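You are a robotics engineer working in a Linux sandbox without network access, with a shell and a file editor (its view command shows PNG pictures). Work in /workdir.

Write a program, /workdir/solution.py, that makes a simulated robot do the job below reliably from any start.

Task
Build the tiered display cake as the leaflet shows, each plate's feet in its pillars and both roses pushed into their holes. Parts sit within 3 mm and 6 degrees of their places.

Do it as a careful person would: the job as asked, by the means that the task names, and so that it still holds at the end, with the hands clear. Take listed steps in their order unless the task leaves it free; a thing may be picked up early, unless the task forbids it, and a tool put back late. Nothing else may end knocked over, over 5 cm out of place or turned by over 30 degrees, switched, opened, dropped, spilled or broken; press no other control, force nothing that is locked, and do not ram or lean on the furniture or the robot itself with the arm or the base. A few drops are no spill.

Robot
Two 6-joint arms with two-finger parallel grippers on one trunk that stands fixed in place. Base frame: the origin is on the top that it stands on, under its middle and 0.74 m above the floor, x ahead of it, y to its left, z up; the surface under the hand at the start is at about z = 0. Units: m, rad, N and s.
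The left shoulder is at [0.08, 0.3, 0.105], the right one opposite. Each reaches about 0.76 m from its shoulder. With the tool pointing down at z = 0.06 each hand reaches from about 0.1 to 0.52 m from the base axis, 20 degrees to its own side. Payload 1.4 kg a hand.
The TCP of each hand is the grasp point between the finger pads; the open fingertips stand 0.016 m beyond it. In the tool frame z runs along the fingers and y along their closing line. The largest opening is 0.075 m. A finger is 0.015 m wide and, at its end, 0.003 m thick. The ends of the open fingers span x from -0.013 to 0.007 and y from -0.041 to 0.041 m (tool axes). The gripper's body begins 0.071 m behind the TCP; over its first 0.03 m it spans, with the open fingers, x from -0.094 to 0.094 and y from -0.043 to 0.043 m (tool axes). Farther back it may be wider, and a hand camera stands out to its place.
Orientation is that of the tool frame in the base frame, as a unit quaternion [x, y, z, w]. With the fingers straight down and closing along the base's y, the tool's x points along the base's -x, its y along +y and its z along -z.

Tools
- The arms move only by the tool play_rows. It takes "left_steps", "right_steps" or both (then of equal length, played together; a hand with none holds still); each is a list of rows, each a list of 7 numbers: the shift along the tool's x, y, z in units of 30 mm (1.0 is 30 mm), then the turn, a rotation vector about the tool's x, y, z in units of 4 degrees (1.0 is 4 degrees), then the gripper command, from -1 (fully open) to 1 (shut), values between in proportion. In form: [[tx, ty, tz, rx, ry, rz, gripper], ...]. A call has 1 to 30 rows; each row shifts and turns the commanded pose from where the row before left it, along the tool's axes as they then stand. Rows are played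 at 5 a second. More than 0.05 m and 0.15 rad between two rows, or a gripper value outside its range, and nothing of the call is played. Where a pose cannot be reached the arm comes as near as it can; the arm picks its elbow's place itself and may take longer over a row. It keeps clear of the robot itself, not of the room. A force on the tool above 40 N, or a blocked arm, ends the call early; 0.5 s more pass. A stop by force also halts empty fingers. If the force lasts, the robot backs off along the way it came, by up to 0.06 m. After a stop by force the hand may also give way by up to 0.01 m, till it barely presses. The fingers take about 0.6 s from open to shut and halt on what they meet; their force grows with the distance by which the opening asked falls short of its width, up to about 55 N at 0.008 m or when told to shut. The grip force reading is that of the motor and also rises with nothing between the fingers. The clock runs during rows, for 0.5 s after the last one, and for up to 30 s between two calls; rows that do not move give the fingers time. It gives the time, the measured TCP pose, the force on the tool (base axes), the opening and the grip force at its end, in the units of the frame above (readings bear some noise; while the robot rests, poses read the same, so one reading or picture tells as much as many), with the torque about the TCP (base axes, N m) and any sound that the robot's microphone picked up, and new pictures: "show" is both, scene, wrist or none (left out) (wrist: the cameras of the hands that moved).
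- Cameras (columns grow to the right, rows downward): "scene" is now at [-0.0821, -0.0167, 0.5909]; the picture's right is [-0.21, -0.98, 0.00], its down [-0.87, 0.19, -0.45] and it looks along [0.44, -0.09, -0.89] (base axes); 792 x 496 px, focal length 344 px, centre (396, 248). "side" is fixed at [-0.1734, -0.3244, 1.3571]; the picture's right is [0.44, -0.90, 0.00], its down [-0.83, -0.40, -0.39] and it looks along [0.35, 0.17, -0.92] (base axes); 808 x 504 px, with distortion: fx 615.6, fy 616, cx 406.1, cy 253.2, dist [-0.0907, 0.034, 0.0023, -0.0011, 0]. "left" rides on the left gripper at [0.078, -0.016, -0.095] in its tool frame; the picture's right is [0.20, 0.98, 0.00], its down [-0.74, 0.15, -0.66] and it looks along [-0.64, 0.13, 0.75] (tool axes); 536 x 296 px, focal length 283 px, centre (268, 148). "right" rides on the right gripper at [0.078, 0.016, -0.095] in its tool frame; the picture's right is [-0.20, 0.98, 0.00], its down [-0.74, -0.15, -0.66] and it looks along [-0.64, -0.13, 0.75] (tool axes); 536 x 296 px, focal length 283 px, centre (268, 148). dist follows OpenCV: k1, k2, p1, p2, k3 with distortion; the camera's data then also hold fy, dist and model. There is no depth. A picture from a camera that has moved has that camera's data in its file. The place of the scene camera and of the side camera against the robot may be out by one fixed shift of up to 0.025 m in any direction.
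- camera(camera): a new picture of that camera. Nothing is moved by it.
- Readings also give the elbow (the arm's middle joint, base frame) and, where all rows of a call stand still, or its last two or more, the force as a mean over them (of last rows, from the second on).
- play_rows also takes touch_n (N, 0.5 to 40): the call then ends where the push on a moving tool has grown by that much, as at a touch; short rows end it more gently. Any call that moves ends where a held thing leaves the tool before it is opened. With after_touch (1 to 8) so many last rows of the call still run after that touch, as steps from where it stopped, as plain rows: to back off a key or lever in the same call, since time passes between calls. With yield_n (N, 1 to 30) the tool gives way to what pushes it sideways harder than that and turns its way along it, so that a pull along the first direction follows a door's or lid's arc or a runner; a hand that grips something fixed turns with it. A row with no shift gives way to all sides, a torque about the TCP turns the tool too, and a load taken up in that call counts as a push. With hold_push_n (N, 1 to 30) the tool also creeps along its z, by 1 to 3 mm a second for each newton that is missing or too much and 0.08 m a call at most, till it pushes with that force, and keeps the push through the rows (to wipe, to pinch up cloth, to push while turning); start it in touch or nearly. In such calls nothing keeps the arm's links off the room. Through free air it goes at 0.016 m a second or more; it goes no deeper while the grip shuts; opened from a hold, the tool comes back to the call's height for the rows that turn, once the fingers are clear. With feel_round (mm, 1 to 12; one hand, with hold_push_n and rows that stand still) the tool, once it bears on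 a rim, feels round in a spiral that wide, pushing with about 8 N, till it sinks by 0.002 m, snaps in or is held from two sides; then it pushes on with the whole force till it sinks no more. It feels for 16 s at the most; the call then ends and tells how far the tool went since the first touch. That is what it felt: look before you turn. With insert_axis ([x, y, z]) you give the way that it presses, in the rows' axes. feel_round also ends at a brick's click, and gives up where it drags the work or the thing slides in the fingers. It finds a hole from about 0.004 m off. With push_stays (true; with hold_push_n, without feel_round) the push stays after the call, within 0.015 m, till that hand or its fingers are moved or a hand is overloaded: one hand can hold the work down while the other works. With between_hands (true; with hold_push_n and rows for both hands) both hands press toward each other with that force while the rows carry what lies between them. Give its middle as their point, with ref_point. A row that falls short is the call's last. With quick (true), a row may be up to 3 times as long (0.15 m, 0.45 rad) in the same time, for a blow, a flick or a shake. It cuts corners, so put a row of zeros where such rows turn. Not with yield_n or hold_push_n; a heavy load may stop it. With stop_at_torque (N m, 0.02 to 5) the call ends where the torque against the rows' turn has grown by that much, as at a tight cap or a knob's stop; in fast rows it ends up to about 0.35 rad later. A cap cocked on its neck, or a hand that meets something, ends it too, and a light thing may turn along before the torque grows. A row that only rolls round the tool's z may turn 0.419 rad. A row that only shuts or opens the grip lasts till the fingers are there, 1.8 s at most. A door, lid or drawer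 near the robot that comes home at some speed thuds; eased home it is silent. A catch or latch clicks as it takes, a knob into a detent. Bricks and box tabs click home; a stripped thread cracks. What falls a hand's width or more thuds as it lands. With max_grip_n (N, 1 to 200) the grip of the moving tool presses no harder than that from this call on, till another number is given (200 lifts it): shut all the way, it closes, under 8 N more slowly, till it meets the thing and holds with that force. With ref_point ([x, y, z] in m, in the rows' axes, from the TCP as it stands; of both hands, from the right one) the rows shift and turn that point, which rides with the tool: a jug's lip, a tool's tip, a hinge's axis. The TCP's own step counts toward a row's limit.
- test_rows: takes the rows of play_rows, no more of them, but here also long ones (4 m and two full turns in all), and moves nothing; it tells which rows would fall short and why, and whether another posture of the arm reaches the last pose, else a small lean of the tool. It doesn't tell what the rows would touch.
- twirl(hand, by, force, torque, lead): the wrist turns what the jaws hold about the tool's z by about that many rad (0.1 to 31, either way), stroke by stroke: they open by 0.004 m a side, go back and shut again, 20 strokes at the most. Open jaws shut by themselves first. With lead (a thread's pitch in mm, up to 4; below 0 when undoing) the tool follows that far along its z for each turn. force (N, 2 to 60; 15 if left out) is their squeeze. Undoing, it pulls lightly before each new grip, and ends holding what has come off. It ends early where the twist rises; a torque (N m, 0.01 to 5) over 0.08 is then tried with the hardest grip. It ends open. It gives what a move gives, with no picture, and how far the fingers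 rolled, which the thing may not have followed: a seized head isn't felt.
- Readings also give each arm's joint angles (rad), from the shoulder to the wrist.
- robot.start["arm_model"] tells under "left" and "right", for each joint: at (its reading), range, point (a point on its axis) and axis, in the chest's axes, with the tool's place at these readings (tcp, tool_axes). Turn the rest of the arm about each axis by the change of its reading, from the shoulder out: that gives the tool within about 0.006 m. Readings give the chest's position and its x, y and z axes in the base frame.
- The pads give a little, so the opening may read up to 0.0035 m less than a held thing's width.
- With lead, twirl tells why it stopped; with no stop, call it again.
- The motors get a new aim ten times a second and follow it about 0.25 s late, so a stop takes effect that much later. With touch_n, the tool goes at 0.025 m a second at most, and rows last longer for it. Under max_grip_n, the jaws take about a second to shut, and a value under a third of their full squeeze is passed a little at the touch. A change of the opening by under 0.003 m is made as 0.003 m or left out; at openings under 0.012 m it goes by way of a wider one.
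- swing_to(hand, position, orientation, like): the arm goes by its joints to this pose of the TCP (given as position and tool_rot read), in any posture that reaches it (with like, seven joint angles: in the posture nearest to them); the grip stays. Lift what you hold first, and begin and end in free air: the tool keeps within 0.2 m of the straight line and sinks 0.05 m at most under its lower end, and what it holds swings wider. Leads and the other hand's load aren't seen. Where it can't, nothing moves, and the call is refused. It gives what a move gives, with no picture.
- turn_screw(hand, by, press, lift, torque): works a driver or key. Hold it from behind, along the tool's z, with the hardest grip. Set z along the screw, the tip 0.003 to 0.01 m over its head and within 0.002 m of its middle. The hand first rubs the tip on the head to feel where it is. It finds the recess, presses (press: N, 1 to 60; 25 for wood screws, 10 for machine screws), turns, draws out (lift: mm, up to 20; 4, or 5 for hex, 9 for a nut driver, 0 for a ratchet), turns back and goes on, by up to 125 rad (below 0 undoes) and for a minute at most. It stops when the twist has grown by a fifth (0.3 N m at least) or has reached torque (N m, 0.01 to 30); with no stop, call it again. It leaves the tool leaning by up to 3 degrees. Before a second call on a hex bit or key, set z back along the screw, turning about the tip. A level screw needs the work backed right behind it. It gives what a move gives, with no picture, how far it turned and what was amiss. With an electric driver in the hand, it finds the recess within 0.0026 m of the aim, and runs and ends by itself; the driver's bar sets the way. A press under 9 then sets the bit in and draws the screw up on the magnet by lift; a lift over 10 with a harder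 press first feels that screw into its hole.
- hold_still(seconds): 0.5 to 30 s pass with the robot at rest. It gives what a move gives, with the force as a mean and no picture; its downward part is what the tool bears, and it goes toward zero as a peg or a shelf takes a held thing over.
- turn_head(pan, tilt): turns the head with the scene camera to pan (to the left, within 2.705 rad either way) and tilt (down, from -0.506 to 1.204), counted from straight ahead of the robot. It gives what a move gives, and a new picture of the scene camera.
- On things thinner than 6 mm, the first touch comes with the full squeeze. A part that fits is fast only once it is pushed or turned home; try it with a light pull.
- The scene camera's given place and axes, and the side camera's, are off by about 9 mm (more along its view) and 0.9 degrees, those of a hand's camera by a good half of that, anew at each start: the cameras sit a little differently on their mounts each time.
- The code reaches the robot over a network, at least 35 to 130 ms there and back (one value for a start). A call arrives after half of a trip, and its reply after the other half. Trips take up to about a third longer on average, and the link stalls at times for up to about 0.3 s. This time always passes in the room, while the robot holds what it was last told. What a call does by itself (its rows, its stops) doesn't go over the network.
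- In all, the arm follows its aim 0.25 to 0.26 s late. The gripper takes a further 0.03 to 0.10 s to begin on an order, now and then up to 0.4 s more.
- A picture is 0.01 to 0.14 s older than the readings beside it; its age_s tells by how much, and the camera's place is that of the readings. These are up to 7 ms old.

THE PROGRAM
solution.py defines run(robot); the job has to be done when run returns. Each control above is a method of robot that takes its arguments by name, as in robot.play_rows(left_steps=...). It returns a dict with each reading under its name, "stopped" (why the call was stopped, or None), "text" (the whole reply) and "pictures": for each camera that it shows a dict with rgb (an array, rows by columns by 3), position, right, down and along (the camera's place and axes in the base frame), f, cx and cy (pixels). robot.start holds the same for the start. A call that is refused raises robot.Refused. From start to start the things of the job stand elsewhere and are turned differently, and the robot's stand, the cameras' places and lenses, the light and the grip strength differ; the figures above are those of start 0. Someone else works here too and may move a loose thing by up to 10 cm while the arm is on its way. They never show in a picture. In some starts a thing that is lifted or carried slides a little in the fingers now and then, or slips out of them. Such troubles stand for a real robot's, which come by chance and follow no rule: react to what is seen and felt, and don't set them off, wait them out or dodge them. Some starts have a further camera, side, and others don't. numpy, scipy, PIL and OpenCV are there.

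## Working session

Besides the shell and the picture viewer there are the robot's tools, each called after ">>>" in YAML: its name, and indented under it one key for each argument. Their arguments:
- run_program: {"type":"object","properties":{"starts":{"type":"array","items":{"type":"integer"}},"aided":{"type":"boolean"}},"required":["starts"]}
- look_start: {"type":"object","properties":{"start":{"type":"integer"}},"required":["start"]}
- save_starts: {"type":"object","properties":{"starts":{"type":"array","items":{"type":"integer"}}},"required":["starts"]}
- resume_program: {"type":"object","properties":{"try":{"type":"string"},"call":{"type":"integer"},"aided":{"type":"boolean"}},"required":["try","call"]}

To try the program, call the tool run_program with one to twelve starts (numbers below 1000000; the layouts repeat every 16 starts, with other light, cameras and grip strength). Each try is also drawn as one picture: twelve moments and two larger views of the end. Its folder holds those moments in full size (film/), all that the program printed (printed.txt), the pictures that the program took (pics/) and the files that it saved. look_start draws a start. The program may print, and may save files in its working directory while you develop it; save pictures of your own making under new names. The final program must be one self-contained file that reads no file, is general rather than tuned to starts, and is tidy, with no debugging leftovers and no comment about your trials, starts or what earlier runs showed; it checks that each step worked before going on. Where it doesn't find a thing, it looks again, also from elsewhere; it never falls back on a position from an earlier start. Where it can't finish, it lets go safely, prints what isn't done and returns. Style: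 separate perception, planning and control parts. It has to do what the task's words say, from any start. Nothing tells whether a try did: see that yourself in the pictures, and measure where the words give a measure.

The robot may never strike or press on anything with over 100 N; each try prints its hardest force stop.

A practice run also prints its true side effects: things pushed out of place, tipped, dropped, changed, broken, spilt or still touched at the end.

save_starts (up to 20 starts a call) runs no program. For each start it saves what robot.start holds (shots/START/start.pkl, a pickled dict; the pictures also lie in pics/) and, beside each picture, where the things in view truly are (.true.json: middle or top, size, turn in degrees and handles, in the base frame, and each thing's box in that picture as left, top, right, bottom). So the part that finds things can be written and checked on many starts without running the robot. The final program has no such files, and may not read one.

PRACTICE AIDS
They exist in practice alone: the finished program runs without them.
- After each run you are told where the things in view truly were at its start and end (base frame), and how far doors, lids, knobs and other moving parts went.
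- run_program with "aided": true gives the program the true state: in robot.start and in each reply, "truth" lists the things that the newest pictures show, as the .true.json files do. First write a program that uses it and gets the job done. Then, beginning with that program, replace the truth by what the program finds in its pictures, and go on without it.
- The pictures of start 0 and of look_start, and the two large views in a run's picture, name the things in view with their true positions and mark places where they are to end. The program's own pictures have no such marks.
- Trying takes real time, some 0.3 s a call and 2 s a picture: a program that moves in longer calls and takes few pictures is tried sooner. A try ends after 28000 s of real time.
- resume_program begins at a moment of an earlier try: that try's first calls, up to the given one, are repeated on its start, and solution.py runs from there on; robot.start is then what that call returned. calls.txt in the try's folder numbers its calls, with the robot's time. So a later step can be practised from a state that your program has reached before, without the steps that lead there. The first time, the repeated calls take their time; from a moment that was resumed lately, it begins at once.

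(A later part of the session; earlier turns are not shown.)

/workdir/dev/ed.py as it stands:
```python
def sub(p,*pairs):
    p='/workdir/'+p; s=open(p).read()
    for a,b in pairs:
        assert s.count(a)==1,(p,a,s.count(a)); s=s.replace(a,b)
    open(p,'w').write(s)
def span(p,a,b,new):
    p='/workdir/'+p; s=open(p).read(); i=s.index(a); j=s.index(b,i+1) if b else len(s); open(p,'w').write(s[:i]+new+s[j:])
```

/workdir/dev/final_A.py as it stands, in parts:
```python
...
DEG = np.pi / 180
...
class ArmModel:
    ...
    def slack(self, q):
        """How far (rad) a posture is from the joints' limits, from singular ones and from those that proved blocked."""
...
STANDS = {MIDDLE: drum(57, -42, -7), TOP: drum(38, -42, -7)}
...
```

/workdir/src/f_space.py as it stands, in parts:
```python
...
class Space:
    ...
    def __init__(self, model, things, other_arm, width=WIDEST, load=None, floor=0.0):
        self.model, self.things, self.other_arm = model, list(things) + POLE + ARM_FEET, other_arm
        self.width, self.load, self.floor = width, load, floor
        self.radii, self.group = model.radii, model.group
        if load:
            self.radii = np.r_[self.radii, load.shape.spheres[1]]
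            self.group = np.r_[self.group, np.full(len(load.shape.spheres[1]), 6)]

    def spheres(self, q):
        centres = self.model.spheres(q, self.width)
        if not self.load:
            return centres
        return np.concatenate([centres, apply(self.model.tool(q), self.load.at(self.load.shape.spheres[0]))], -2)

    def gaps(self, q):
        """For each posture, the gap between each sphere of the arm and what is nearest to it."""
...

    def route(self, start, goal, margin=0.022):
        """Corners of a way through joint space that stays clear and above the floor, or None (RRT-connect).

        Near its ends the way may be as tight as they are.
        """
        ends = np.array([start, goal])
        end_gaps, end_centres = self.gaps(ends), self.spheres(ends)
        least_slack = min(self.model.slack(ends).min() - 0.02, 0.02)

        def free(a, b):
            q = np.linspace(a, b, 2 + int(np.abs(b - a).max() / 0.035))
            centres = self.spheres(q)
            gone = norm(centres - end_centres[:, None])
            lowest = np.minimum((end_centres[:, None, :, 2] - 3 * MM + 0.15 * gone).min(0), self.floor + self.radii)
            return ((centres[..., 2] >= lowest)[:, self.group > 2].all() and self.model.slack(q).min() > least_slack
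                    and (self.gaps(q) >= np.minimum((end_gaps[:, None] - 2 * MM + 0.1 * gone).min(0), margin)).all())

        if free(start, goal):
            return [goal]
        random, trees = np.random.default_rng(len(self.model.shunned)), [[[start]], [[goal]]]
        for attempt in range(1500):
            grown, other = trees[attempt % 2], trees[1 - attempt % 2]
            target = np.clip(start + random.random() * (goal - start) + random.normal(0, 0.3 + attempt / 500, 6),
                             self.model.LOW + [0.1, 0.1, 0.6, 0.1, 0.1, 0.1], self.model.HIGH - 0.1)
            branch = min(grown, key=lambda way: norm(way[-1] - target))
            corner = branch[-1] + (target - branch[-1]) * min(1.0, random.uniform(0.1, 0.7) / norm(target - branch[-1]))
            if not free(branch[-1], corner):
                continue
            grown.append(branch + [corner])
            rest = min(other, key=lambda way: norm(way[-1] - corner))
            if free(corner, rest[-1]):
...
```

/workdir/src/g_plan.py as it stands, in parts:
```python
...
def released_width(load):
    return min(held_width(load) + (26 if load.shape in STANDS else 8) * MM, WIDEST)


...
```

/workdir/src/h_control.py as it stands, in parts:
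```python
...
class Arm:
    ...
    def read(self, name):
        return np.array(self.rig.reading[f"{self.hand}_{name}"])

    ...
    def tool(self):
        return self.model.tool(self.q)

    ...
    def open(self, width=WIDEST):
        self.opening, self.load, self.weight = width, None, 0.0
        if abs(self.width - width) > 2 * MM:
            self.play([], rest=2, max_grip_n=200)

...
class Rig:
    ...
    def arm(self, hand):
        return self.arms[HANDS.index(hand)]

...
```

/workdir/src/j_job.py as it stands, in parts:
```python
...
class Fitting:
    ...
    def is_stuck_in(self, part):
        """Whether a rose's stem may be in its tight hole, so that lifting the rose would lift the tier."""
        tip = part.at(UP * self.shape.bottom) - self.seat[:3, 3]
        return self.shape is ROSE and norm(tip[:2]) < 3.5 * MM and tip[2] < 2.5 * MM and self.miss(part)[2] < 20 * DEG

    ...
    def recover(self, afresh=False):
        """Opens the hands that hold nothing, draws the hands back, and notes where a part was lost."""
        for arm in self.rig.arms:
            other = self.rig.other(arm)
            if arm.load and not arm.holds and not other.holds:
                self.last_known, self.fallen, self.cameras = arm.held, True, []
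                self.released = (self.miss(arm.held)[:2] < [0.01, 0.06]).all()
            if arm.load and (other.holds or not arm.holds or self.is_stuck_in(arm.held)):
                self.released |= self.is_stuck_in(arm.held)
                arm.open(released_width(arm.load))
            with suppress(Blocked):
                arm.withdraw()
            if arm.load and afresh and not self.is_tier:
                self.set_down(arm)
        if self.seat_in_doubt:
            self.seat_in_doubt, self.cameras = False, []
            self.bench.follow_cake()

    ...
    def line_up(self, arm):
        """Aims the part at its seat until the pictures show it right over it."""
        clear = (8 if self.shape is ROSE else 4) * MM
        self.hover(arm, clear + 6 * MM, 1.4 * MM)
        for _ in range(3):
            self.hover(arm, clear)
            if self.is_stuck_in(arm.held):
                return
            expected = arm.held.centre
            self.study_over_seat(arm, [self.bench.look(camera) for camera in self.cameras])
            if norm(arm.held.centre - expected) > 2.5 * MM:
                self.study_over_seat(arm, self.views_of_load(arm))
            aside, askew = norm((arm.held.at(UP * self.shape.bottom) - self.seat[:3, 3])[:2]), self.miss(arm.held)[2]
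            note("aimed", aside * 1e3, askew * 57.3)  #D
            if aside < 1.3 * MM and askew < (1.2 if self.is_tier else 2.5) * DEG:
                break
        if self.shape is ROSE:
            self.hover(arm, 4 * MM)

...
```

```bash
cd /workdir && cat src/a_geometry.py; cat /tmp/r.py; cat dev/lib.py dev/plantest.py dev/dbg.py
```

```text
"""Builds the tiered display cake with a two-armed robot.

The file has five parts: geometry (the robot's and the parts' shapes), perception,
planning, control, and the job itself, which follows the leaflet's steps.
"""
from collections import Counter
from contextlib import suppress
from copy import copy
from dataclasses import dataclass, replace
from functools import cached_property

import cv2
import numpy as np
from scipy import ndimage
from scipy.optimize import least_squares
from scipy.spatial.transform import Rotation

# ======================================================================================
# Geometry
# ======================================================================================

DEG = np.pi / 180
MM = 1e-3
UP = np.array([0.0, 0.0, 1.0])
HANDS = ("left", "right")


def norm(v):
    return np.linalg.norm(v, axis=-1)


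def unit(v):
    v = np.asarray(v, float)
    return v / np.maximum(norm(v), 1e-12)[..., None]


def wrap(angle, period=2 * np.pi):
    return (angle + period / 2) % period - period / 2


def rot(vector):
    return cv2.Rodrigues(np.asarray(vector, float))[0]


def rotvec(matrix):
    return Rotation.from_matrix(matrix).as_rotvec()


def turn(axis, angle):
    """Rotation matrices about a coordinate axis (0, 1 or 2) for any array of angles."""
    angle = np.asarray(angle, float)
    i, j = (axis + 1) % 3, (axis + 2) % 3
    out = np.zeros(angle.shape + (3, 3))
    out[..., axis, axis] = 1
    out[..., i, i] = out[..., j, j] = np.cos(angle)
    out[..., j, i] = np.sin(angle)
    out[..., i, j] = -np.sin(angle)
    return out


def pose(rotation=np.eye(3), position=(0.0, 0.0, 0.0)):
    rotation, position = np.asarray(rotation, float), np.asarray(position, float)
    out = np.zeros(np.broadcast_shapes(rotation.shape[:-2], position.shape[:-1]) + (4, 4))
    out[..., :3, :3], out[..., :3, 3], out[..., 3, 3] = rotation, position, 1
    return out


def shift(vector):
    return pose(position=vector)


def inverse(frame):
    back = np.swapaxes(frame[..., :3, :3], -1, -2)
    return pose(back, -(back @ frame[..., :3, 3:])[..., 0])


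def apply(frame, points):
    return points @ np.swapaxes(frame[..., :3, :3], -1, -2) + frame[..., None, :3, 3]


def nudge(frame, step):
    """The frame shifted and turned about its own origin by a 6-vector in outer axes."""
    return pose(rot(step[3:6]) @ frame[:3, :3], frame[:3, 3] + step[:3])


def gap(start, goal):
    """The 6-vector that nudges one frame onto another."""
    turned = rotvec(goal[..., :3, :3] @ np.swapaxes(start[..., :3, :3], -1, -2))
    return np.concatenate([goal[..., :3, 3] - start[..., :3, 3], turned], -1)


def axis_frame(axis, origin):
    """A frame whose z is the axis and whose y is level."""
    axis = unit(axis)
    azimuth, tilt = np.arctan2(axis[..., 1], axis[..., 0]), np.arccos(np.clip(axis[..., 2], -1, 1))
    return pose(turn(2, azimuth) @ turn(1, tilt), origin)


def levelled(frame, height):
    return pose(turn(2, np.arctan2(frame[1, 0], frame[0, 0])), [*frame[:2, 3], height])


def nearest_turn(frame, other):
    """Of a frame's four quarter turns about its z, the one that is most like another frame."""
    return min(frame @ pose(turn(2, np.arange(4) * np.pi / 2)), key=lambda turned: norm(gap(other, turned)[3:]))


def ring(radius, height, angles):
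    return np.stack(np.broadcast_arrays(radius * np.cos(angles), radius * np.sin(angles), height), -1)


def grid(*axes):
    """Every combination of the given values, as one flat array for each axis."""
    return [a.ravel() for a in np.meshgrid(*axes, indexing="ij")]


class ArmModel:
    """Kinematics and bulk of one arm, with the corrections that calibration finds."""

    LOW = np.array([-2.58, -1.535, 0.035, -1.535, -1.535, -2.059])
    HIGH = np.array([2.58, 2.059, 3.054, 1.535, 1.535, 2.059])
    SHOULDER = np.array([0.02, 0.0, 0.0])
    UPPER = np.array([0.0, 0.0, 0.264])
    FORE = np.array([0.245, 0.0, 0.06])
    LINK = np.array([0.074, 0.0, 0.0])
    TOOL = pose([[0, 0, 1], [0, 1, 0], [-1, 0, 0]], [0.1663, 0.0, -0.044])
    # For each moving link: its centre of mass, its mass, and how many joints carry it.
    MASSES = [((0, 0, 0.132), 1.4, 2), ((0.12, 0, 0.055), 1.0, 3),
              ((0.05, 0, 0.05), 0.45, 4), ((-0.04, 0, -0.125), 1.0, 6)]
    # Spheres (x, z, radius in mm) that fill one finger, in tool axes.
    FINGER = MM * np.array(
        [(-2, 14.5, 1.5), (3, 14.5, 1.5), (-7, 8, 1.7), (0, 9, 1.7),
         (6, 9, 1.7), (-14, 0, 2.5), (-5, 0, 2.5), (5, 0, 2.5)]
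        + [(x, -12, 3) for x in (-24, -10, 4)] + [(x, -24, 4.5) for x in (-34, -22, -10, 3)]
        + [(x, -38, 7) for x in (-46, -30, -15, 0)] + [(x, -59, 11) for x in (-84, -64, -44, -23, -2)])

    def __init__(self, hand):
        self.side = 1 if hand == "left" else -1
        self.base = shift([0.06, 0.3 * self.side, 0.105])
        self.offsets, self.softness = np.zeros(6), np.ones(3)
        self.mount, self.skew = np.eye(4), np.eye(4)
        self.shunned = []
        lens_y = -17 * self.side
        body = [(x, y, -79, 13) for x in (-81, -56, -31, -6) for y in (-29, 0, 29)]
        body += [(-44, 0, z, 31) for z in (-115, -140, -165, -190)]
        body += [(x, lens_y * (x + 44) / 130, -122, 8) for x in (-5, 12, 29, 46, 63)]
        body += [(87, lens_y + y, -108, 18) for y in (-11, 11)]
        links = [[(0, 0, -70, 48), (10, 0, -10, 62)],
                 [(0, 0, z, 42) for z in (55, 100, 145, 190)] + [(0, 0, 255, 54)],
                 [(25, 0, 45, 48)] + [(x, 0, 60, 35) for x in (80, 120, 160, 200)] + [(245, 0, 60, 42)],
                 [(35, 0, 15, 36), (74, 0, 66, 41)], body]
        self.links = [MM * np.array(spheres, float) for spheres in links]
        self.radii = np.concatenate([s[:, 3] for s in self.links] + [self.FINGER[:, 2]] * 2)
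        self.group = np.repeat(np.arange(6), [len(s) for s in self.links] + [2 * len(self.FINGER)])
        self.round = (self.group < 5) & ~np.isclose(self.radii, 13 * MM)

    def frames(self, q):
        q = np.asarray(q)
        waist = self.base @ pose(turn(2, q[..., 0]))
        upper = waist @ pose(turn(1, q[..., 1]), self.SHOULDER)
        fore = upper @ pose(turn(1, q[..., 2] - np.pi / 2), self.UPPER)
        link = fore @ pose(turn(1, q[..., 3]), self.FORE)
        tool = link @ pose(turn(2, q[..., 4]) @ turn(0, q[..., 5]), self.LINK) @ self.TOOL
        return waist, upper, fore, link, tool

    def tool(self, q):
        return self.frames(q)[-1]

    def solve(self, tool):
        """Joint angles that put the tool at the given poses; NaN where out of reach."""
        wrist = inverse(self.base) @ tool @ inverse(self.TOOL)
        x, y, z = np.moveaxis(wrist[..., :3, 3], -1, 0)
        waist = np.arctan2(y, x)
        rest = turn(2, -waist) @ wrist[..., :3, :3]
        yaw = np.arcsin(np.clip(rest[..., 1, 0], -1, 1))
        pitch = np.arctan2(-rest[..., 2, 0], rest[..., 0, 0])
        rest = turn(2, -yaw) @ turn(1, -pitch) @ rest
        roll = np.arctan2(rest[..., 2, 1], rest[..., 1, 1])
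        out = np.hypot(x, y) - self.SHOULDER[0] - self.LINK[0] * np.cos(pitch)
        high = z + self.LINK[0] * np.sin(pitch)
        a, b = norm(self.UPPER), norm(self.FORE)
        cosine = (out ** 2 + high ** 2 - a * a - b * b) / (2 * a * b)
        bend = np.arccos(np.where(np.abs(cosine) < 1, cosine, np.nan))
        shoulder = np.arctan2(out, high) - np.arctan2(b * np.sin(bend), a + b * np.cos(bend))
        elbow = bend + np.arctan2(self.FORE[2], self.FORE[0])
        return np.stack([waist, shoulder, elbow, wrap(pitch - shoulder - elbow + np.pi / 2), yaw, roll], -1)

    def motors(self, read_pose):
        return self.solve(self.skew @ read_pose)

    def as_read(self, q):
        """The pose that the robot itself would give for a posture."""
        return inverse(self.skew) @ self.tool(q - self.offsets)

    def slack(self, q):
        """How far (rad) a posture is from the joints' limits, from singular ones and from those that proved blocked."""
        read = self.as_read(q)
        versions = np.array([q, q - self.offsets, self.solve(read)])
        room = np.minimum(np.minimum(versions - self.LOW, self.HIGH - versions).min(-1), versions[..., 2] - 0.5).min(0)
        wrist = (inverse(self.base) @ read @ inverse(self.TOOL))[..., :2, 3]
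        room = np.minimum(room, 3 * ((wrist * ring(1, 0, q[..., 0])[..., :2]).sum(-1) - 0.085))
        for posture in self.shunned:
            room = np.minimum(room, 0.045 + 0.5 * norm(q - posture) ** 2)
        return np.nan_to_num(room, nan=-1.0)

    def torques(self, q, point, force):
        """The joint torques with which the tool exerts a force at a point."""
        waist, upper, fore, link, tool = self.frames(q)
        wrist = tool @ inverse(self.TOOL)
        joints = zip((waist, upper, fore, link, link @ shift(self.LINK), wrist), (2, 1, 1, 1, 2, 0))
        return np.stack([(np.cross(point - frame[..., :3, 3], force) * frame[..., :3, axis]).sum(-1)
                         for frame, axis in joints], -1)

    def true_joints(self, motors):
        """Where the links are, given the motors' angles: they sag, and rest on one side of the gears' play."""
        weight = sum(self.torques(motors, apply(frame, np.array([centre]))[..., 0, :], -9.8 * mass * UP)
                     * (np.arange(6) < joints)
                     for frame, (centre, mass, joints) in zip(self.frames(motors)[1:], self.MASSES))
        sag = weight * np.repeat(self.softness[:2] * [0.0008, 0.004], 3)
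        play = 0.0025 * self.softness[2] * np.tanh(weight / [1e3, 0.3, 0.3, 0.05, 0.05, 0.05])
        return motors + self.offsets + sag + play

    def fingertips(self, width):
        """The corners of the fingers that the hand's camera sees as their ends."""
        return np.array([(7.4 * MM, s * (width / 2 + 0.9 * MM) - 0.4 * MM * self.side, 11.3 * MM) for s in (1, -1)])

    def finger_centres(self, width):
        x, z, radius = self.FINGER.T
        return np.concatenate([np.c_[x, s * (width / 2 + radius), z] for s in (1, -1)])

    @staticmethod
    def hand_solids(width):
        """Both fingers and the gripper's body as planes (n, d), inside where n.p < d."""
        half = width / 2
        fingers = [[(0, -s, 0, -half - 0.0008), (1, 0, 0, 0.008), (0, 0, 1, 0.0155), (0, 0, -1, 0.07),
                    (-1, 0, 0.9, 0.02), (0, s, 0.3, half + 0.008)] for s in (1, -1)]
        body = [(1, 0, 0, 0.012), (-1, 0, 0, 0.096), (0, 1, 0, 0.045), (0, -1, 0, 0.045),
                (0, 0, 1, -0.062), (0, 0, -1, 0.094)]
        return np.array(fingers + [body])

    def spheres(self, q, width):
        frames = self.frames(q)
        parts = [apply(frame, link[:, :3]) for frame, link in zip(frames, self.links)]
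        return np.concatenate(parts + [apply(frames[-1], self.finger_centres(width))], -2)
exec(open('/workdir/dev/lib.py').read())
import re
def tier_routes(run):
    d=rundir(run); log=open(d+'/log.txt').read(); tr=[l for l in open(d+'/trace.txt')]
    b=state(run,5); c0=int(re.search(r'c(\d+) checkpoint 5',log)[1]); m=re.search(r'c(\d+) checkpoint 6',log); c1=int(m[1]) if m else 9999
    tier=b.tiers[MIDDLE]; b.forget(tier); A=b.rig.right.model; load=None; prev=None
    for l in tr:
        p=l.split(); c=int(p[0][1:])
        if not c0<c<=c1 or p[1]!='right': continue
        q=np.array(re.search(r' q \[([^\]]+)\]',l)[1].split(),float)*DEG
        if p[2]=='grip' and load is None: load=tier.moved(inverse(A.tool(q)))
        if p[2]=='travel' and load is not None:
            L=b.rig.left.model; sp=Space(A,b.things,bulk_of(L,parked(L)),0.003,load,b.floor)
            if run.endswith('039_start44'):
                seat=b.tiers[BOTTOM].frame@shift(UP*(BOTTOM.top+TALL.top)); M={'left':L,'right':A}
                D=Delivery(MIDDLE,seat,lambda h,w,load=None,ignored=(): Space(M[h],b.things,bulk_of(M[other_hand(h)],parked(M[other_hand(h)])),w,load)); q=A.solve(D.onward('right',load).offer)
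            A.shunned=[]; t=time.process_time(); w=sp.route(prev,q) or sp.route(prev,q,0.008)
            if not w: print(run,'no way'); return
            Q=np.concatenate([np.linspace(a,e,30) for a,e in zip([prev]+w,w)]); F=A.tool(Q)@load.frame
            print(run,len(w),'corners; max z %.2f max tilt %.0f  %.1fs'%(F[:,2,3].max(),np.degrees(np.arccos(F[:,2,2].min())),time.process_time()-t))
            if run.endswith('039_start44'): print(np.c_[F[::6,:3,3],np.degrees(np.arccos(F[::6,2,2])),np.degrees(Q[::6]).round(),sp.gaps(Q[::6]).min(1)])
            return
        prev=q
for r in sys.argv[1:]: tier_routes(r)
import glob,pickle,sys,time,json
sys.path.insert(0,'/workdir/dev')
for _f in sorted(glob.glob('/workdir/src/*.py')): exec(compile(open(_f).read(),_f,'exec'))
np.set_printoptions(precision=3,suppress=True,linewidth=200)
from mont import mont
def draw(view,things,s=2,others=(),mask=False,crop=None):
    im=cv2.resize(view.rgb,None,fx=s,fy=s,interpolation=cv2.INTER_CUBIC)
    if mask:
        v,u=np.mgrid[0:view.size[1]:2,0:view.size[0]:2]; h=view.bulk.hides(view.eye,view.eye+view.rays(np.c_[u.ravel(),v.ravel()])*2).reshape(u.shape)
        for c in cv2.findContours(h.astype('uint8'),cv2.RETR_LIST,cv2.CHAIN_APPROX_SIMPLE)[0]: cv2.polylines(im,[c*2*s],True,(255,0,255))
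    for t in things:
        o=Outline(t,view,[x for x in list(things)+list(others) if x is not t])
        if not len(o.points): continue
        m,p=o.measure(2)
        for px,q in zip(o.pixels,p*np.exp(-.5*m*m)): cv2.circle(im,tuple(np.rint(((px+.5)*s-.5)*16).astype(int)),12,(0,0,255) if q>.3 else (255,0,0),-1,cv2.LINE_AA,4)
        cv2.putText(im,f'{t.name} {t.score:.2f}',tuple((view.project(t.centre)*s+[10,10]).astype(int)),0,.45,(0,255,255))
    if crop:
        c=(view.project(things[0].centre)*s); im=cv2.getRectSubPix(im,(crop*s,crop*s),tuple(map(float,np.rint(c)+.5)))
    return im
def picframe(p): return pose(Rotation.from_matrix(np.c_[p['right'],p['down'],p['along']]).as_matrix(),p['position'])
ARMS={h:ArmModel(h) for h in HANDS}
def logview(l,C=None):
    o=l['last']; v=View(l['pic'],picframe(l['pic']),None)
    A={h:ArmModel(h) for h in HANDS}
    if C is not None:
        A[l['cam']].base=C@inverse(v.frame)@A[l['cam']].base; v.frame=C
    v.bulk=Bulk([(A[h],A[h].joints(o[h+'_joint angles']),o[h+'_width']) for h in HANDS]); return v
def bundle(pairs,fixed={},pose_sig=(.01,.1),others=lambda t,v:()):
    """pairs: (thing, view). Solves dr,dz per circle. fixed: {(r,z):(fix_r,fix_z)}"""
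    keys={};blocks=[]
    for t,v in pairs:
        o=Outline(t,v,others(t,v)); 
        if len(o.points)<12: continue
        m,p=o.measure(3); P=apply(inverse(t.frame),o.points); sh=t.shape
        d=np.abs(norm(P[:,None,:2]-sh.origins[:,:2])-sh.start)+np.abs(P[:,None,2]-sh.origins[:,2]); c=d.argmin(1); ok=d.min(1)<1e-6
        loc=(o.points-v.eye)@v.frame[:3,:3]; sl=v.focal*np.c_[o.normals,-(o.normals*loc[:,:2]).sum(1)/loc[:,2]]/loc[:,2:]@v.frame[:3,:3].T
        A=np.c_[sl,np.cross(o.points-t.frame[:3,3],sl)]; B=np.zeros((len(A),80)); sl=sl@t.frame[:3,:3]
        for i in np.where(ok)[0]:
            og=sh.origins[c[i]]; k=(round(sh.start[c[i]]*1e3,1),round(og[2]*1e3,1)); j=keys.setdefault(k,len(keys))
            B[i,2+2*j]=sl[i]@unit((P[i]-og)*[1,1,0])*MM; B[i,3+2*j]=sl[i,2]*MM; B[i,int(og[2]<0)]=sl[i]@(np.sign(og)*[1,1,0])*MM
        blocks.append((A[ok],B[ok],m[ok],p[ok]))
    left=[b[2] for b in blocks]
    for sc in (2,1,.7,.7):
        H=np.eye(80)*.05; g=np.zeros(80)
        for k,f in fixed.items():
            for a in (0,1):
                if f[a] and k in keys: H[2+2*keys[k]+a,2+2*keys[k]+a]=1e9
        S=[]
        for (A,B,m,p),l in zip(blocks,left):
            w=p/(1+(l/sc)**2); Ai=np.linalg.inv(A.T@(w[:,None]*A)+np.diag(np.repeat(1/np.array(pose_sig)**2,3))); AB=A.T@(w[:,None]*B)
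            H+=B.T@(w[:,None]*B)-AB.T@Ai@AB; g+=B.T@(w*m)-AB.T@Ai@A.T@(w*m); S.append((w,Ai))
        x=np.linalg.solve(H,g); left=[m-B@x-A@Ai@A.T@(w*(m-B@x)) for (A,B,m,p),(w,Ai) in zip(blocks,S)]
    sd=np.sqrt(np.diag(np.linalg.inv(H))); Ball=np.concatenate([b[1] for b in blocks]); l=np.concatenate(left); p=np.concatenate([b[3] for b in blocks])
    print('views',len(blocks),'holes %+.2f±%.2f feet %+.2f±%.2f'%(x[0],sd[0],x[1],sd[1]))
    for k,j in sorted(keys.items(),key=lambda a:a[0][::-1]):
        s=Ball[:,2+2*j]!=0; print('  (%5.1f,%5.1f) -> r %.2f±%.2f z %.2f±%.2f  n %d plain %.2f med %.2f'%(*k,k[0]+x[2+2*j],sd[2+2*j],k[1]+x[3+2*j],sd[3+2*j],s.sum(),p[s].mean(),np.median(abs(l[s]))))
def truth_of(s):
    T=[]
    for f in glob.glob(f'/workdir/shots/{s%16}/pics/*.true.json'):
        for t in json.load(open(f))['things']:
            if not any(t['centre']==u['centre'] for u in T): T.append(t)
    return T
SH={k:v for k,v in list(globals().items()) if isinstance(v,Shape)}|{'S0':STANDS[MIDDLE],'S1':STANDS[TOP],'B0':BRACKETS[MIDDLE],'B1':BRACKETS[TOP],'B2':BRACKETS[RACK]}
def note(*a,**k): pass
def true_near(p): return ''
def rundir(r): return sorted(glob.glob(f'/workdir/runs/*{r}'))[-1]
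def records(r):
    d=rundir(r); out={}
    with open(d+'/views.pkl','rb') as f:
        while True:
            try: x=pickle.load(f); x['dir']=d; out[x['n']]=x
            except EOFError: return out
def unpack(L): return [Thing(SH[k],f,n,s) for k,f,n,s in L if k]
def recview(x):
    b=Bulk.__new__(Bulk); b.__dict__.update(x['bulk'])
    if 'png' in x: rgb=cv2.imdecode(x['png'],1)
    else:
        calls=[int(l.split()[0]) for l in open(x['dir']+'/calls.txt') if 'camera' in l]
        files=sorted([f for f in glob.glob(x['dir']+'/pics/*.png') if '/000_' not in f],key=lambda f:int(f.split('/')[-1].split('_')[0]))
        rgb=cv2.imread(files[calls.index(x['call'])])[...,::-1].copy()
    return View(dict(rgb=rgb,f=x['f'],cx=x['middle'][0]+.5,cy=x['middle'][1]+.5),x['frame'],b,x['balance'])
def layout(s):
    T=truth_of(s); th={}; loose=[]
    for t in T:
        c=np.array(t['centre']); n=t['name']
        if 'tier' in n:
            sh={'b':BOTTOM,'m':MIDDLE,'t':TOP}[n[0]]; th[sh]=Thing(sh,shift([c[0],c[1],0 if sh is BOTTOM else STAND_HEIGHT]),n)
            if sh in STANDS: th[STANDS[sh]]=Thing(STANDS[sh],th[sh].frame)
        elif n=='leaflet':
            f=pose(turn(2,(t['yaw']+90)*DEG)@turn(1,LEAFLET_LEAN),c); th[LEAFLET]=Thing(LEAFLET,shift([-.022,0,0])@f@shift(-LEAFLET.middle))
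        elif 'pillar' in n or 'rose' in n:
            sh=ROSE if 'rose' in n else TALL if 'tall' in n else SHORT; ti=t['tilt']*DEG
            loose.append(Thing(sh,axis_frame(ring(np.sin(ti),np.cos(ti),(t['yaw']-90)*DEG),c)@shift(-sh.middle),n.replace('sugar ','')))
    th[RACK]=Thing(RACK,shift(th[BOTTOM].frame[:3,3]+[0,.285,0]))
    th[BRACKETS[RACK]]=Thing(BRACKETS[RACK],th[RACK].frame)
    return th,loose
class _U(pickle.Unpickler):
    def persistent_load(s,k): return None if k in('*robot','*none') else np.zeros((296,536,3),'uint8') if k=='*pic' else SH.get(k) or globals()[k]
def state(r,n=0): return _U(open(sorted(glob.glob(rundir(r)+'/state_*.pkl'))[n],'rb')).load()[1]
class Refused(Exception): pass
exec(open('/workdir/dev/lib.py').read())
def lean(T): return np.degrees(np.arccos(-T[2,2]))
for s in map(int,sys.argv[2:]):
    th,loose=layout(s); things=list(th.values())+loose; B=th[BOTTOM].frame; M=B@shift(UP*(BOTTOM.top+TALL.top)); T=M@shift(UP*(MIDDLE.top+SHORT.top))
    steps=[('pink rose',B@shift(BOTTOM.holes[4]))]+[('tall pillar',B@shift(BOTTOM.holes[i])) for i in (3,0,2,1)]+[('middle cake tier',M)]+[('short pillar',M@shift(MIDDLE.holes[i])) for i in (3,0,2,1)]+[('top cake tier',T),('red rose',T@shift(TOP.holes[0]))]
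    print('layout',s,B[1,3])
    for name,seat in steps:
        part=next((p for p in things if p.name==name),None)
        if not part: print('  missing',name); continue
        things.remove(part); t=time.process_time()
        if sys.argv[1] in name+'*':
            sf=lambda hand,width,load=None,ignored=(): Space(ARMS[hand],things,bulk_of(ARMS[other_hand(hand)],parked(ARMS[other_hand(hand)])),width,load)
            D=Delivery(part.shape,seat,sf); m=D.picking(part); out='  %-12s %s '%(name[:12],part.centre[:2]); f=part.frame
            if m: out+='pick %s %.1f lean %.0f'%(m.hand,m.cost,lean(m.tool))+(' az %.0f b %.0f'%(np.degrees(np.arctan2(m.tool[1,2],m.tool[0,2])),np.degrees(np.arctan2(*(inverse(m.tool)@f)[[0,2],3])))if D.is_tier else '')
            for k in range(4):
                if not m: out+=' FAIL'; break
                load=Thing(part.shape,inverse(m.tool)@f); m=D.onward(m.hand,load)
                if m and m.offer is None: out+=' | seat %s %.1f lean %.0f'%(m.hand,m.cost,lean(m.tool)); break
                if m: f=m.offer@load.frame; out+=' | over %.1f at %s yy %.1f zz %.1f'%(m.cost,f[:3,3].round(2),m.tool[:3,1]@m.offer[:3,1],m.tool[:3,2]@m.offer[:3,2])+(' b %.0f'%np.degrees(np.arctan2(*(inverse(m.tool)@f)[[0,2],3]))if D.is_tier else '')
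            print(out,'%.1fs'%(time.process_time()-t))
        things.append(Thing(part.shape,seat))

import pickle, time, traceback, os, re
np.set_printoptions(precision=4, suppress=True, linewidth=220)
_N = [0]; RIG = []; TRUTH = []
def _fmt(a):
    if isinstance(a, (float, np.floating)): return '%.3g' % a
    if isinstance(a, Thing): return '<%s %s tilt %.1f az %.0f s %.2f>' % (a.name, a.centre, np.degrees(np.arccos(np.clip(a.axis[2], -1, 1))), np.degrees(np.arctan2(a.axis[1], a.axis[0])), a.score)
    if isinstance(a, list): return '[' + ' '.join(map(_fmt, a)) + ']'
    return str(a)
SHAPES = lambda: {k: v for k, v in globals().items() if isinstance(v, Shape)} | {'S0':STANDS[MIDDLE],'S1':STANDS[TOP],'B0':BRACKETS[MIDDLE],'B1':BRACKETS[TOP],'B2':BRACKETS[RACK]}
def _pack(t): return (next((k for k, v in SHAPES().items() if v is t.shape), None), t.frame, t.name, t.score)
def note(*a, view=None, things=(), others=()):
    tag = ''
    for v in ([] if view is None else view if isinstance(view, list) else [view]):
        _N[0] += 1; tag += ' #%d' % _N[0]
        with open('views.pkl', 'ab') as f:
            pickle.dump(dict(n=_N[0], png=cv2.imencode('.png', v.rgb)[1], q=v.q, widths=v.widths, tag=str(a[0]), call=v.call, cam=v.cam, frame=v.frame, f=v.focal, middle=v.middle, balance=v.balance, bulk=v.bulk.__dict__, truth=v.truth, things=[_pack(t) for t in things if t], others=[_pack(t) for t in others]), f)
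    with open('log.txt', 'a') as f: print('c%d' % RIG[0].calls, *map(_fmt, a), tag, file=f)
class Counted:
    def __init__(s, robot): s.r = robot; s.calls = 0; s.start = robot.start; s.Refused = robot.Refused; s.truth = robot.start.get('truth'); RIG[:] = [s]; [s.start.setdefault('pictures', {}).update(robot.camera(camera=c)['pictures']) for c in ('left', 'right', 'scene') if c not in s.start.get('pictures', {})]
    def __getattr__(s, n):
        def call(**k):
            s.calls += 1; o = getattr(s.r, n)(**k); s.last = o
            if n == 'camera': s.truth = o.get('truth')
            extra = [l for l in o['text'].split('\n') if re.search(r'sound|click|thud|short|keeps clear|crack', l) and 'pillar' not in l]
            if o.get('stopped') or extra: note('!!', n, o.get('stopped'), extra)
            return o
        return call
_look = Rig.look
def look(self, arm=None):
    v = _look(self, arm); v.call = RIG[0].calls; v.cam = arm.hand if arm else 'scene'; v.truth = RIG[0].truth; v.q = [a.q for a in self.arms]; v.widths = [a.width for a in self.arms]; return v
Rig.look = look
def true_near(p):
    T = RIG[0].truth or []
    t = min(T, key=lambda t: norm(p - np.array(t['centre'])), default=None)
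    return t and 'TRUE %s %s tilt %s yaw %s' % (t['name'], t['centre'], t['tilt'], t['yaw'])
_play = Arm.play
def play(self, corners, *a, **k):
    try: _play(self, corners, *a, **k)
    finally:
        with open('trace.txt', 'a') as f: print('c%d' % RIG[0].calls, self.hand, traceback.extract_stack(limit=2)[0].name, (self.tool[:3, 3] * 1e3).round(1), 'lead', (gap(self.tool, self.model.tool(self.aim)) * ([1e3] * 3 + [57.3] * 3)).round(1), 'q', np.degrees(self.q).round(0), np.degrees(self.aim - self.q).round(1), 'F', self.read('wrist_force'), 'w', self.width, file=f)
Arm.play = play
class _P(pickle.Pickler):
    def persistent_id(s, o):
        if isinstance(o, Shape): return next((k for k, v in SHAPES().items() if v is o), None)
        if isinstance(o, np.ndarray) and o.shape == (296, 536, 3): return '*pic'
        if isinstance(o, Counted): return '*robot'
        if isinstance(o, View): return '*none' if not any(o is t[0] for t in s.tips.values()) else None
        if isinstance(o, type) and globals().get(o.__name__) is o: return o.__name__
class _U(pickle.Unpickler):
    def find_class(s, m, n): return Exception if n == 'Refused' else super().find_class(m, n)
    def persistent_load(s, k): return RIG[0] if k == '*robot' else np.zeros((296, 536, 3), 'uint8') if k == '*pic' else None if k == '*none' else SHAPES().get(k) or globals()[k]
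def checkpoint(bench, *more):
    for v, _, _ in bench.calibration.tips.values():
        for k in ('colour', 'hue', 'contrast', 'likeness', 'rgb', 'truth'): v.__dict__.pop(k, None)
    with open('state_%04d.pkl' % RIG[0].calls, 'wb') as f: p = _P(f); p.tips = bench.calibration.tips; p.dump((RIG[0].calls, bench, *more))
    note('checkpoint', *more)
def restore(bench, steps):
    if 'STATE' not in globals(): return bench, steps
    import io, base64
    RIG[0].calls, bench, done, *more = _U(io.BytesIO(base64.b64decode(STATE))).load(); bench.rig.take(RIG[0].start)
    return bench, steps[done:]
```

```bash
cd /workdir && cp -r src dev/src_A && cat > /tmp/e.py <<'EOF'
exec(open('/workdir/dev/ed.py').read())
sub('src/j_job.py',
('''                self.released |= self.is_stuck_in(arm.held)
                arm.open(released_width(arm.load))''','''                if self.is_stuck_in(arm.held):
                    self.last_known, self.released = arm.held, True
                arm.open(released_width(arm.load))'''))
sub('src/f_space.py',
('''    def route(self, start, goal, margin=0.022):
        """Corners of a way through joint space that stays clear and above the floor, or None (RRT-connect).

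        Near its ends the way may be as tight as they are.
        """
        ends = np.array([start, goal])
        end_gaps, end_centres = self.gaps(ends), self.spheres(ends)
        least_slack = min(self.model.slack(ends).min() - 0.02, 0.02)

        def free(a, b):
            q = np.linspace(a, b, 2 + int(np.abs(b - a).max() / 0.035))
            centres = self.spheres(q)
''','''    def daring(self, q):
        """How high the load is carried and how far a tier is tilted, in units of a harmless amount."""
        if not self.load:
            return np.zeros((len(q), 2))
        frames = self.model.tool(q) @ self.load.frame
        return np.c_[frames[:, 2, 3] / 0.06, np.arccos(np.clip(frames[:, 2, 2], -1, 1)) * self.keeps_level / (8 * DEG)]

    def detour(self, random, spread):
        """A random change of posture; with a tier in the hand, one that does not tilt it."""
        change = random.normal(0, spread, 6)
        if self.keeps_level:
            change[3], change[5] = -change[1] - change[2], 0.0
        return change

    def route(self, start, goal, margin=0.022):
        """Corners of a way through joint space that stays clear and above the floor, or None (RRT-connect).

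        Near its ends the way may be as tight as they are. It carries the load as low and level as it can.
        """
        ends = np.array([start, goal])
        end_gaps, end_centres, end_daring = self.gaps(ends), self.spheres(ends), self.daring(ends).max(0)
        least_slack, attempt = min(self.model.slack(ends).min() - 0.02, 0.02), 0

        def free(a, b):
            q = np.linspace(a, b, 2 + int(np.abs(b - a).max() / 0.035))
            if (self.daring(q) > end_daring + 1 + attempt / 300).any():
                return False
            centres = self.spheres(q)
'''),
('''random.normal(0, 0.3 + attempt / 500, 6),''','''self.detour(random, 0.3 + attempt / 500),'''),
('''        self.radii, self.group = model.radii, model.group
''','''        self.keeps_level = bool(load) and load.shape in STANDS
        self.radii, self.group = model.radii, model.group
'''))
EOF
python3 /tmp/e.py; ls runs | tail -30; python3 /tmp/r.py 039_start44 039_start46 $(ls runs | grep ^037_start | grep -v png)
```

```text
036_start16
036_start20
036_start22
036_start26
036_start27
036_start28
036_start30
036_start31
037_start32
037_start33
037_start34
037_start35
037_start36
037_start37
037_start38
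037_start39
037_start40
037_start41
037_start42
037_start43
038_start44
038_start45
038_start46
038_start47
038_start56
038_start57
038_start58
038_start59
039_start44
039_start46
039_start44 3 corners; max z 0.18 max tilt 4  0.3s
[[  0.287  -0.395   0.066   1.158 -70.     24.    156.    -71.     80.     72.      0.017]
 [  0.301  -0.4     0.08    1.095 -66.     22.    151.    -65.     80.     73.      0.035]
 [  0.316  -0.402   0.098   1.092 -62.     21.    145.    -58.     81.     73.      0.025]
 [  0.331  -0.401   0.118   1.143 -59.     19.    140.    -52.     81.     74.      0.035]
 [  0.346  -0.397   0.142   1.235 -55.     17.    134.    -45.     82.     75.      0.058]
 [  0.358  -0.39    0.164   1.333 -52.     16.    130.    -40.     82.     75.      0.116]
 [  0.417  -0.325   0.16    2.145 -37.     17.    128.    -41.     70.     78.      0.116]
 [  0.46   -0.243   0.159   3.417 -22.     17.    126.    -42.     58.     80.      0.047]
 [  0.481  -0.149   0.162   3.808  -7.     18.    125.    -44.     45.     83.      0.043]
 [  0.478  -0.049   0.168   3.255   8.     19.    123.    -45.     33.     85.      0.031]
 [  0.455   0.034   0.176   2.096  21.     20.    121.    -46.     23.     87.      0.055]
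 [  0.447   0.052   0.172   1.716  23.     21.    122.    -48.     21.     87.      0.059]
 [  0.439   0.069   0.168   1.308  26.     22.    122.    -50.     18.     88.      0.06 ]
 [  0.429   0.086   0.165   0.871  29.     23.    122.    -51.     16.     88.      0.065]
 [  0.418   0.103   0.162   0.407  32.     23.    122.    -53.     14.     89.      0.026]]
039_start46 3 corners; max z 0.18 max tilt 2  0.1s
037_start32 3 corners; max z 0.19 max tilt 2  0.1s
037_start33 3 corners; max z 0.19 max tilt 1  0.1s
037_start34 3 corners; max z 0.21 max tilt 4  0.1s
037_start35 3 corners; max z 0.18 max tilt 2  0.1s
037_start36 3 corners; max z 0.20 max tilt 1  0.1s
037_start37 3 corners; max z 0.18 max tilt 2  0.1s
037_start38 3 corners; max z 0.19 max tilt 5  6.1s
037_start39 3 corners; max z 0.13 max tilt 2  3.9s
037_start40 2 corners; max z 0.18 max tilt 3  0.1s
037_start41 3 corners; max z 0.23 max tilt 2  0.3s
037_start42 1 corners; max z 0.16 max tilt 1  0.0s
037_start43 2 corners; max z 0.12 max tilt 1  0.1s
```

```bash
cd /workdir && sed -e 's/w=sp.route(prev,q) or sp.route(prev,q,0.008)/w=sp.route(prev,q); print(w is not None, np.degrees(prev), np.degrees(q), (A.tool(np.array([prev,q]))@load.frame)[:,:3,3], sp.gaps(np.array([prev,q])).min(1), sp.gaps(np.array([prev,q])).argmin(1), A.slack(np.array([prev,q]))); w=w or sp.route(prev,q,0.008)/' /tmp/r.py > /tmp/r2.py; python3 /tmp/r2.py 037_start38 037_start39; grep -A14 "checkpoint 5" runs/037_start38/log.txt | cut -c1-160
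```

```text
False [-75.  27. 149. -69.  79.  73.] [ 36.  27. 118. -54.  33.  89.] [[ 0.289 -0.448  0.066]
 [ 0.335  0.133  0.167]] [-0.007  0.066] [126  15] [0.156 0.506]
037_start38 3 corners; max z 0.19 max tilt 5  6.0s
True [-52.  22. 161. -72.  81.  70.] [-30.  23. 134. -59.  68.  82.] [[ 0.291 -0.304  0.065]
 [ 0.419 -0.281  0.123]] [-0.008  0.033] [126 119] [0.121 0.348]
037_start39 3 corners; max z 0.13 max tilt 2  3.8s
c279 checkpoint 5 middle tier 
c281 tier located < [ 0.2899 -0.4502  0.0625] tilt 0.0 az -158 s 0.84> None  #84
c281 stock []  #85
c281 pick right 7.03 0.026 [ 0.996   0.0724 -0.0522] [-0.      0.9986 -0.0523  0.074  -0.002   0.0001] 
c289 hover < [ 0.2899 -0.4502  0.0626] tilt 0.1 az -168 s 0.75> 0.699 None  #86
c301 closing [ 0.2313 -0.4278  0.5665 -0.0302  0.0147 -0.2269] 
c302 gripped 0.0036 
c306 onward left 4.27 True [ 0.6275 -0.7787  0.    ] [0.3758 0.2    0.1562] 
c320 held < [0.3277 0.1383 0.1715] tilt 2.8 az 80 s 0.62> [-2.4846 -1.3957 -2.5522 -2.8271  0.7277  2.2064] None [0.65 0.6 ]  #87 #88
c325 held < [0.3276 0.1372 0.1717] tilt 3.1 az 68 s 0.57> [-0.3379 -1.0617  0.2196 -0.0608  0.6647 -0.0318] None [0.29 0.68]  #89 #90
c334 closing [-0.2012  0.8747  0.1264 -0.0995  0.1299  0.2983] 
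c335 gripped 0.0036 
c339 onward left 0 False [ 0.899  -0.4378 -0.0051] [ 0.3245 -0.1269  0.1148] 
c348 anchor 0.854 [-0.2487  0.9911  0.1178  0.0641 -0.0151  0.    ] 
c348 anchor 0.63 [ 0.6569  0.7391  0.0477 -0.1543 -0.0406  0.    ] 
```

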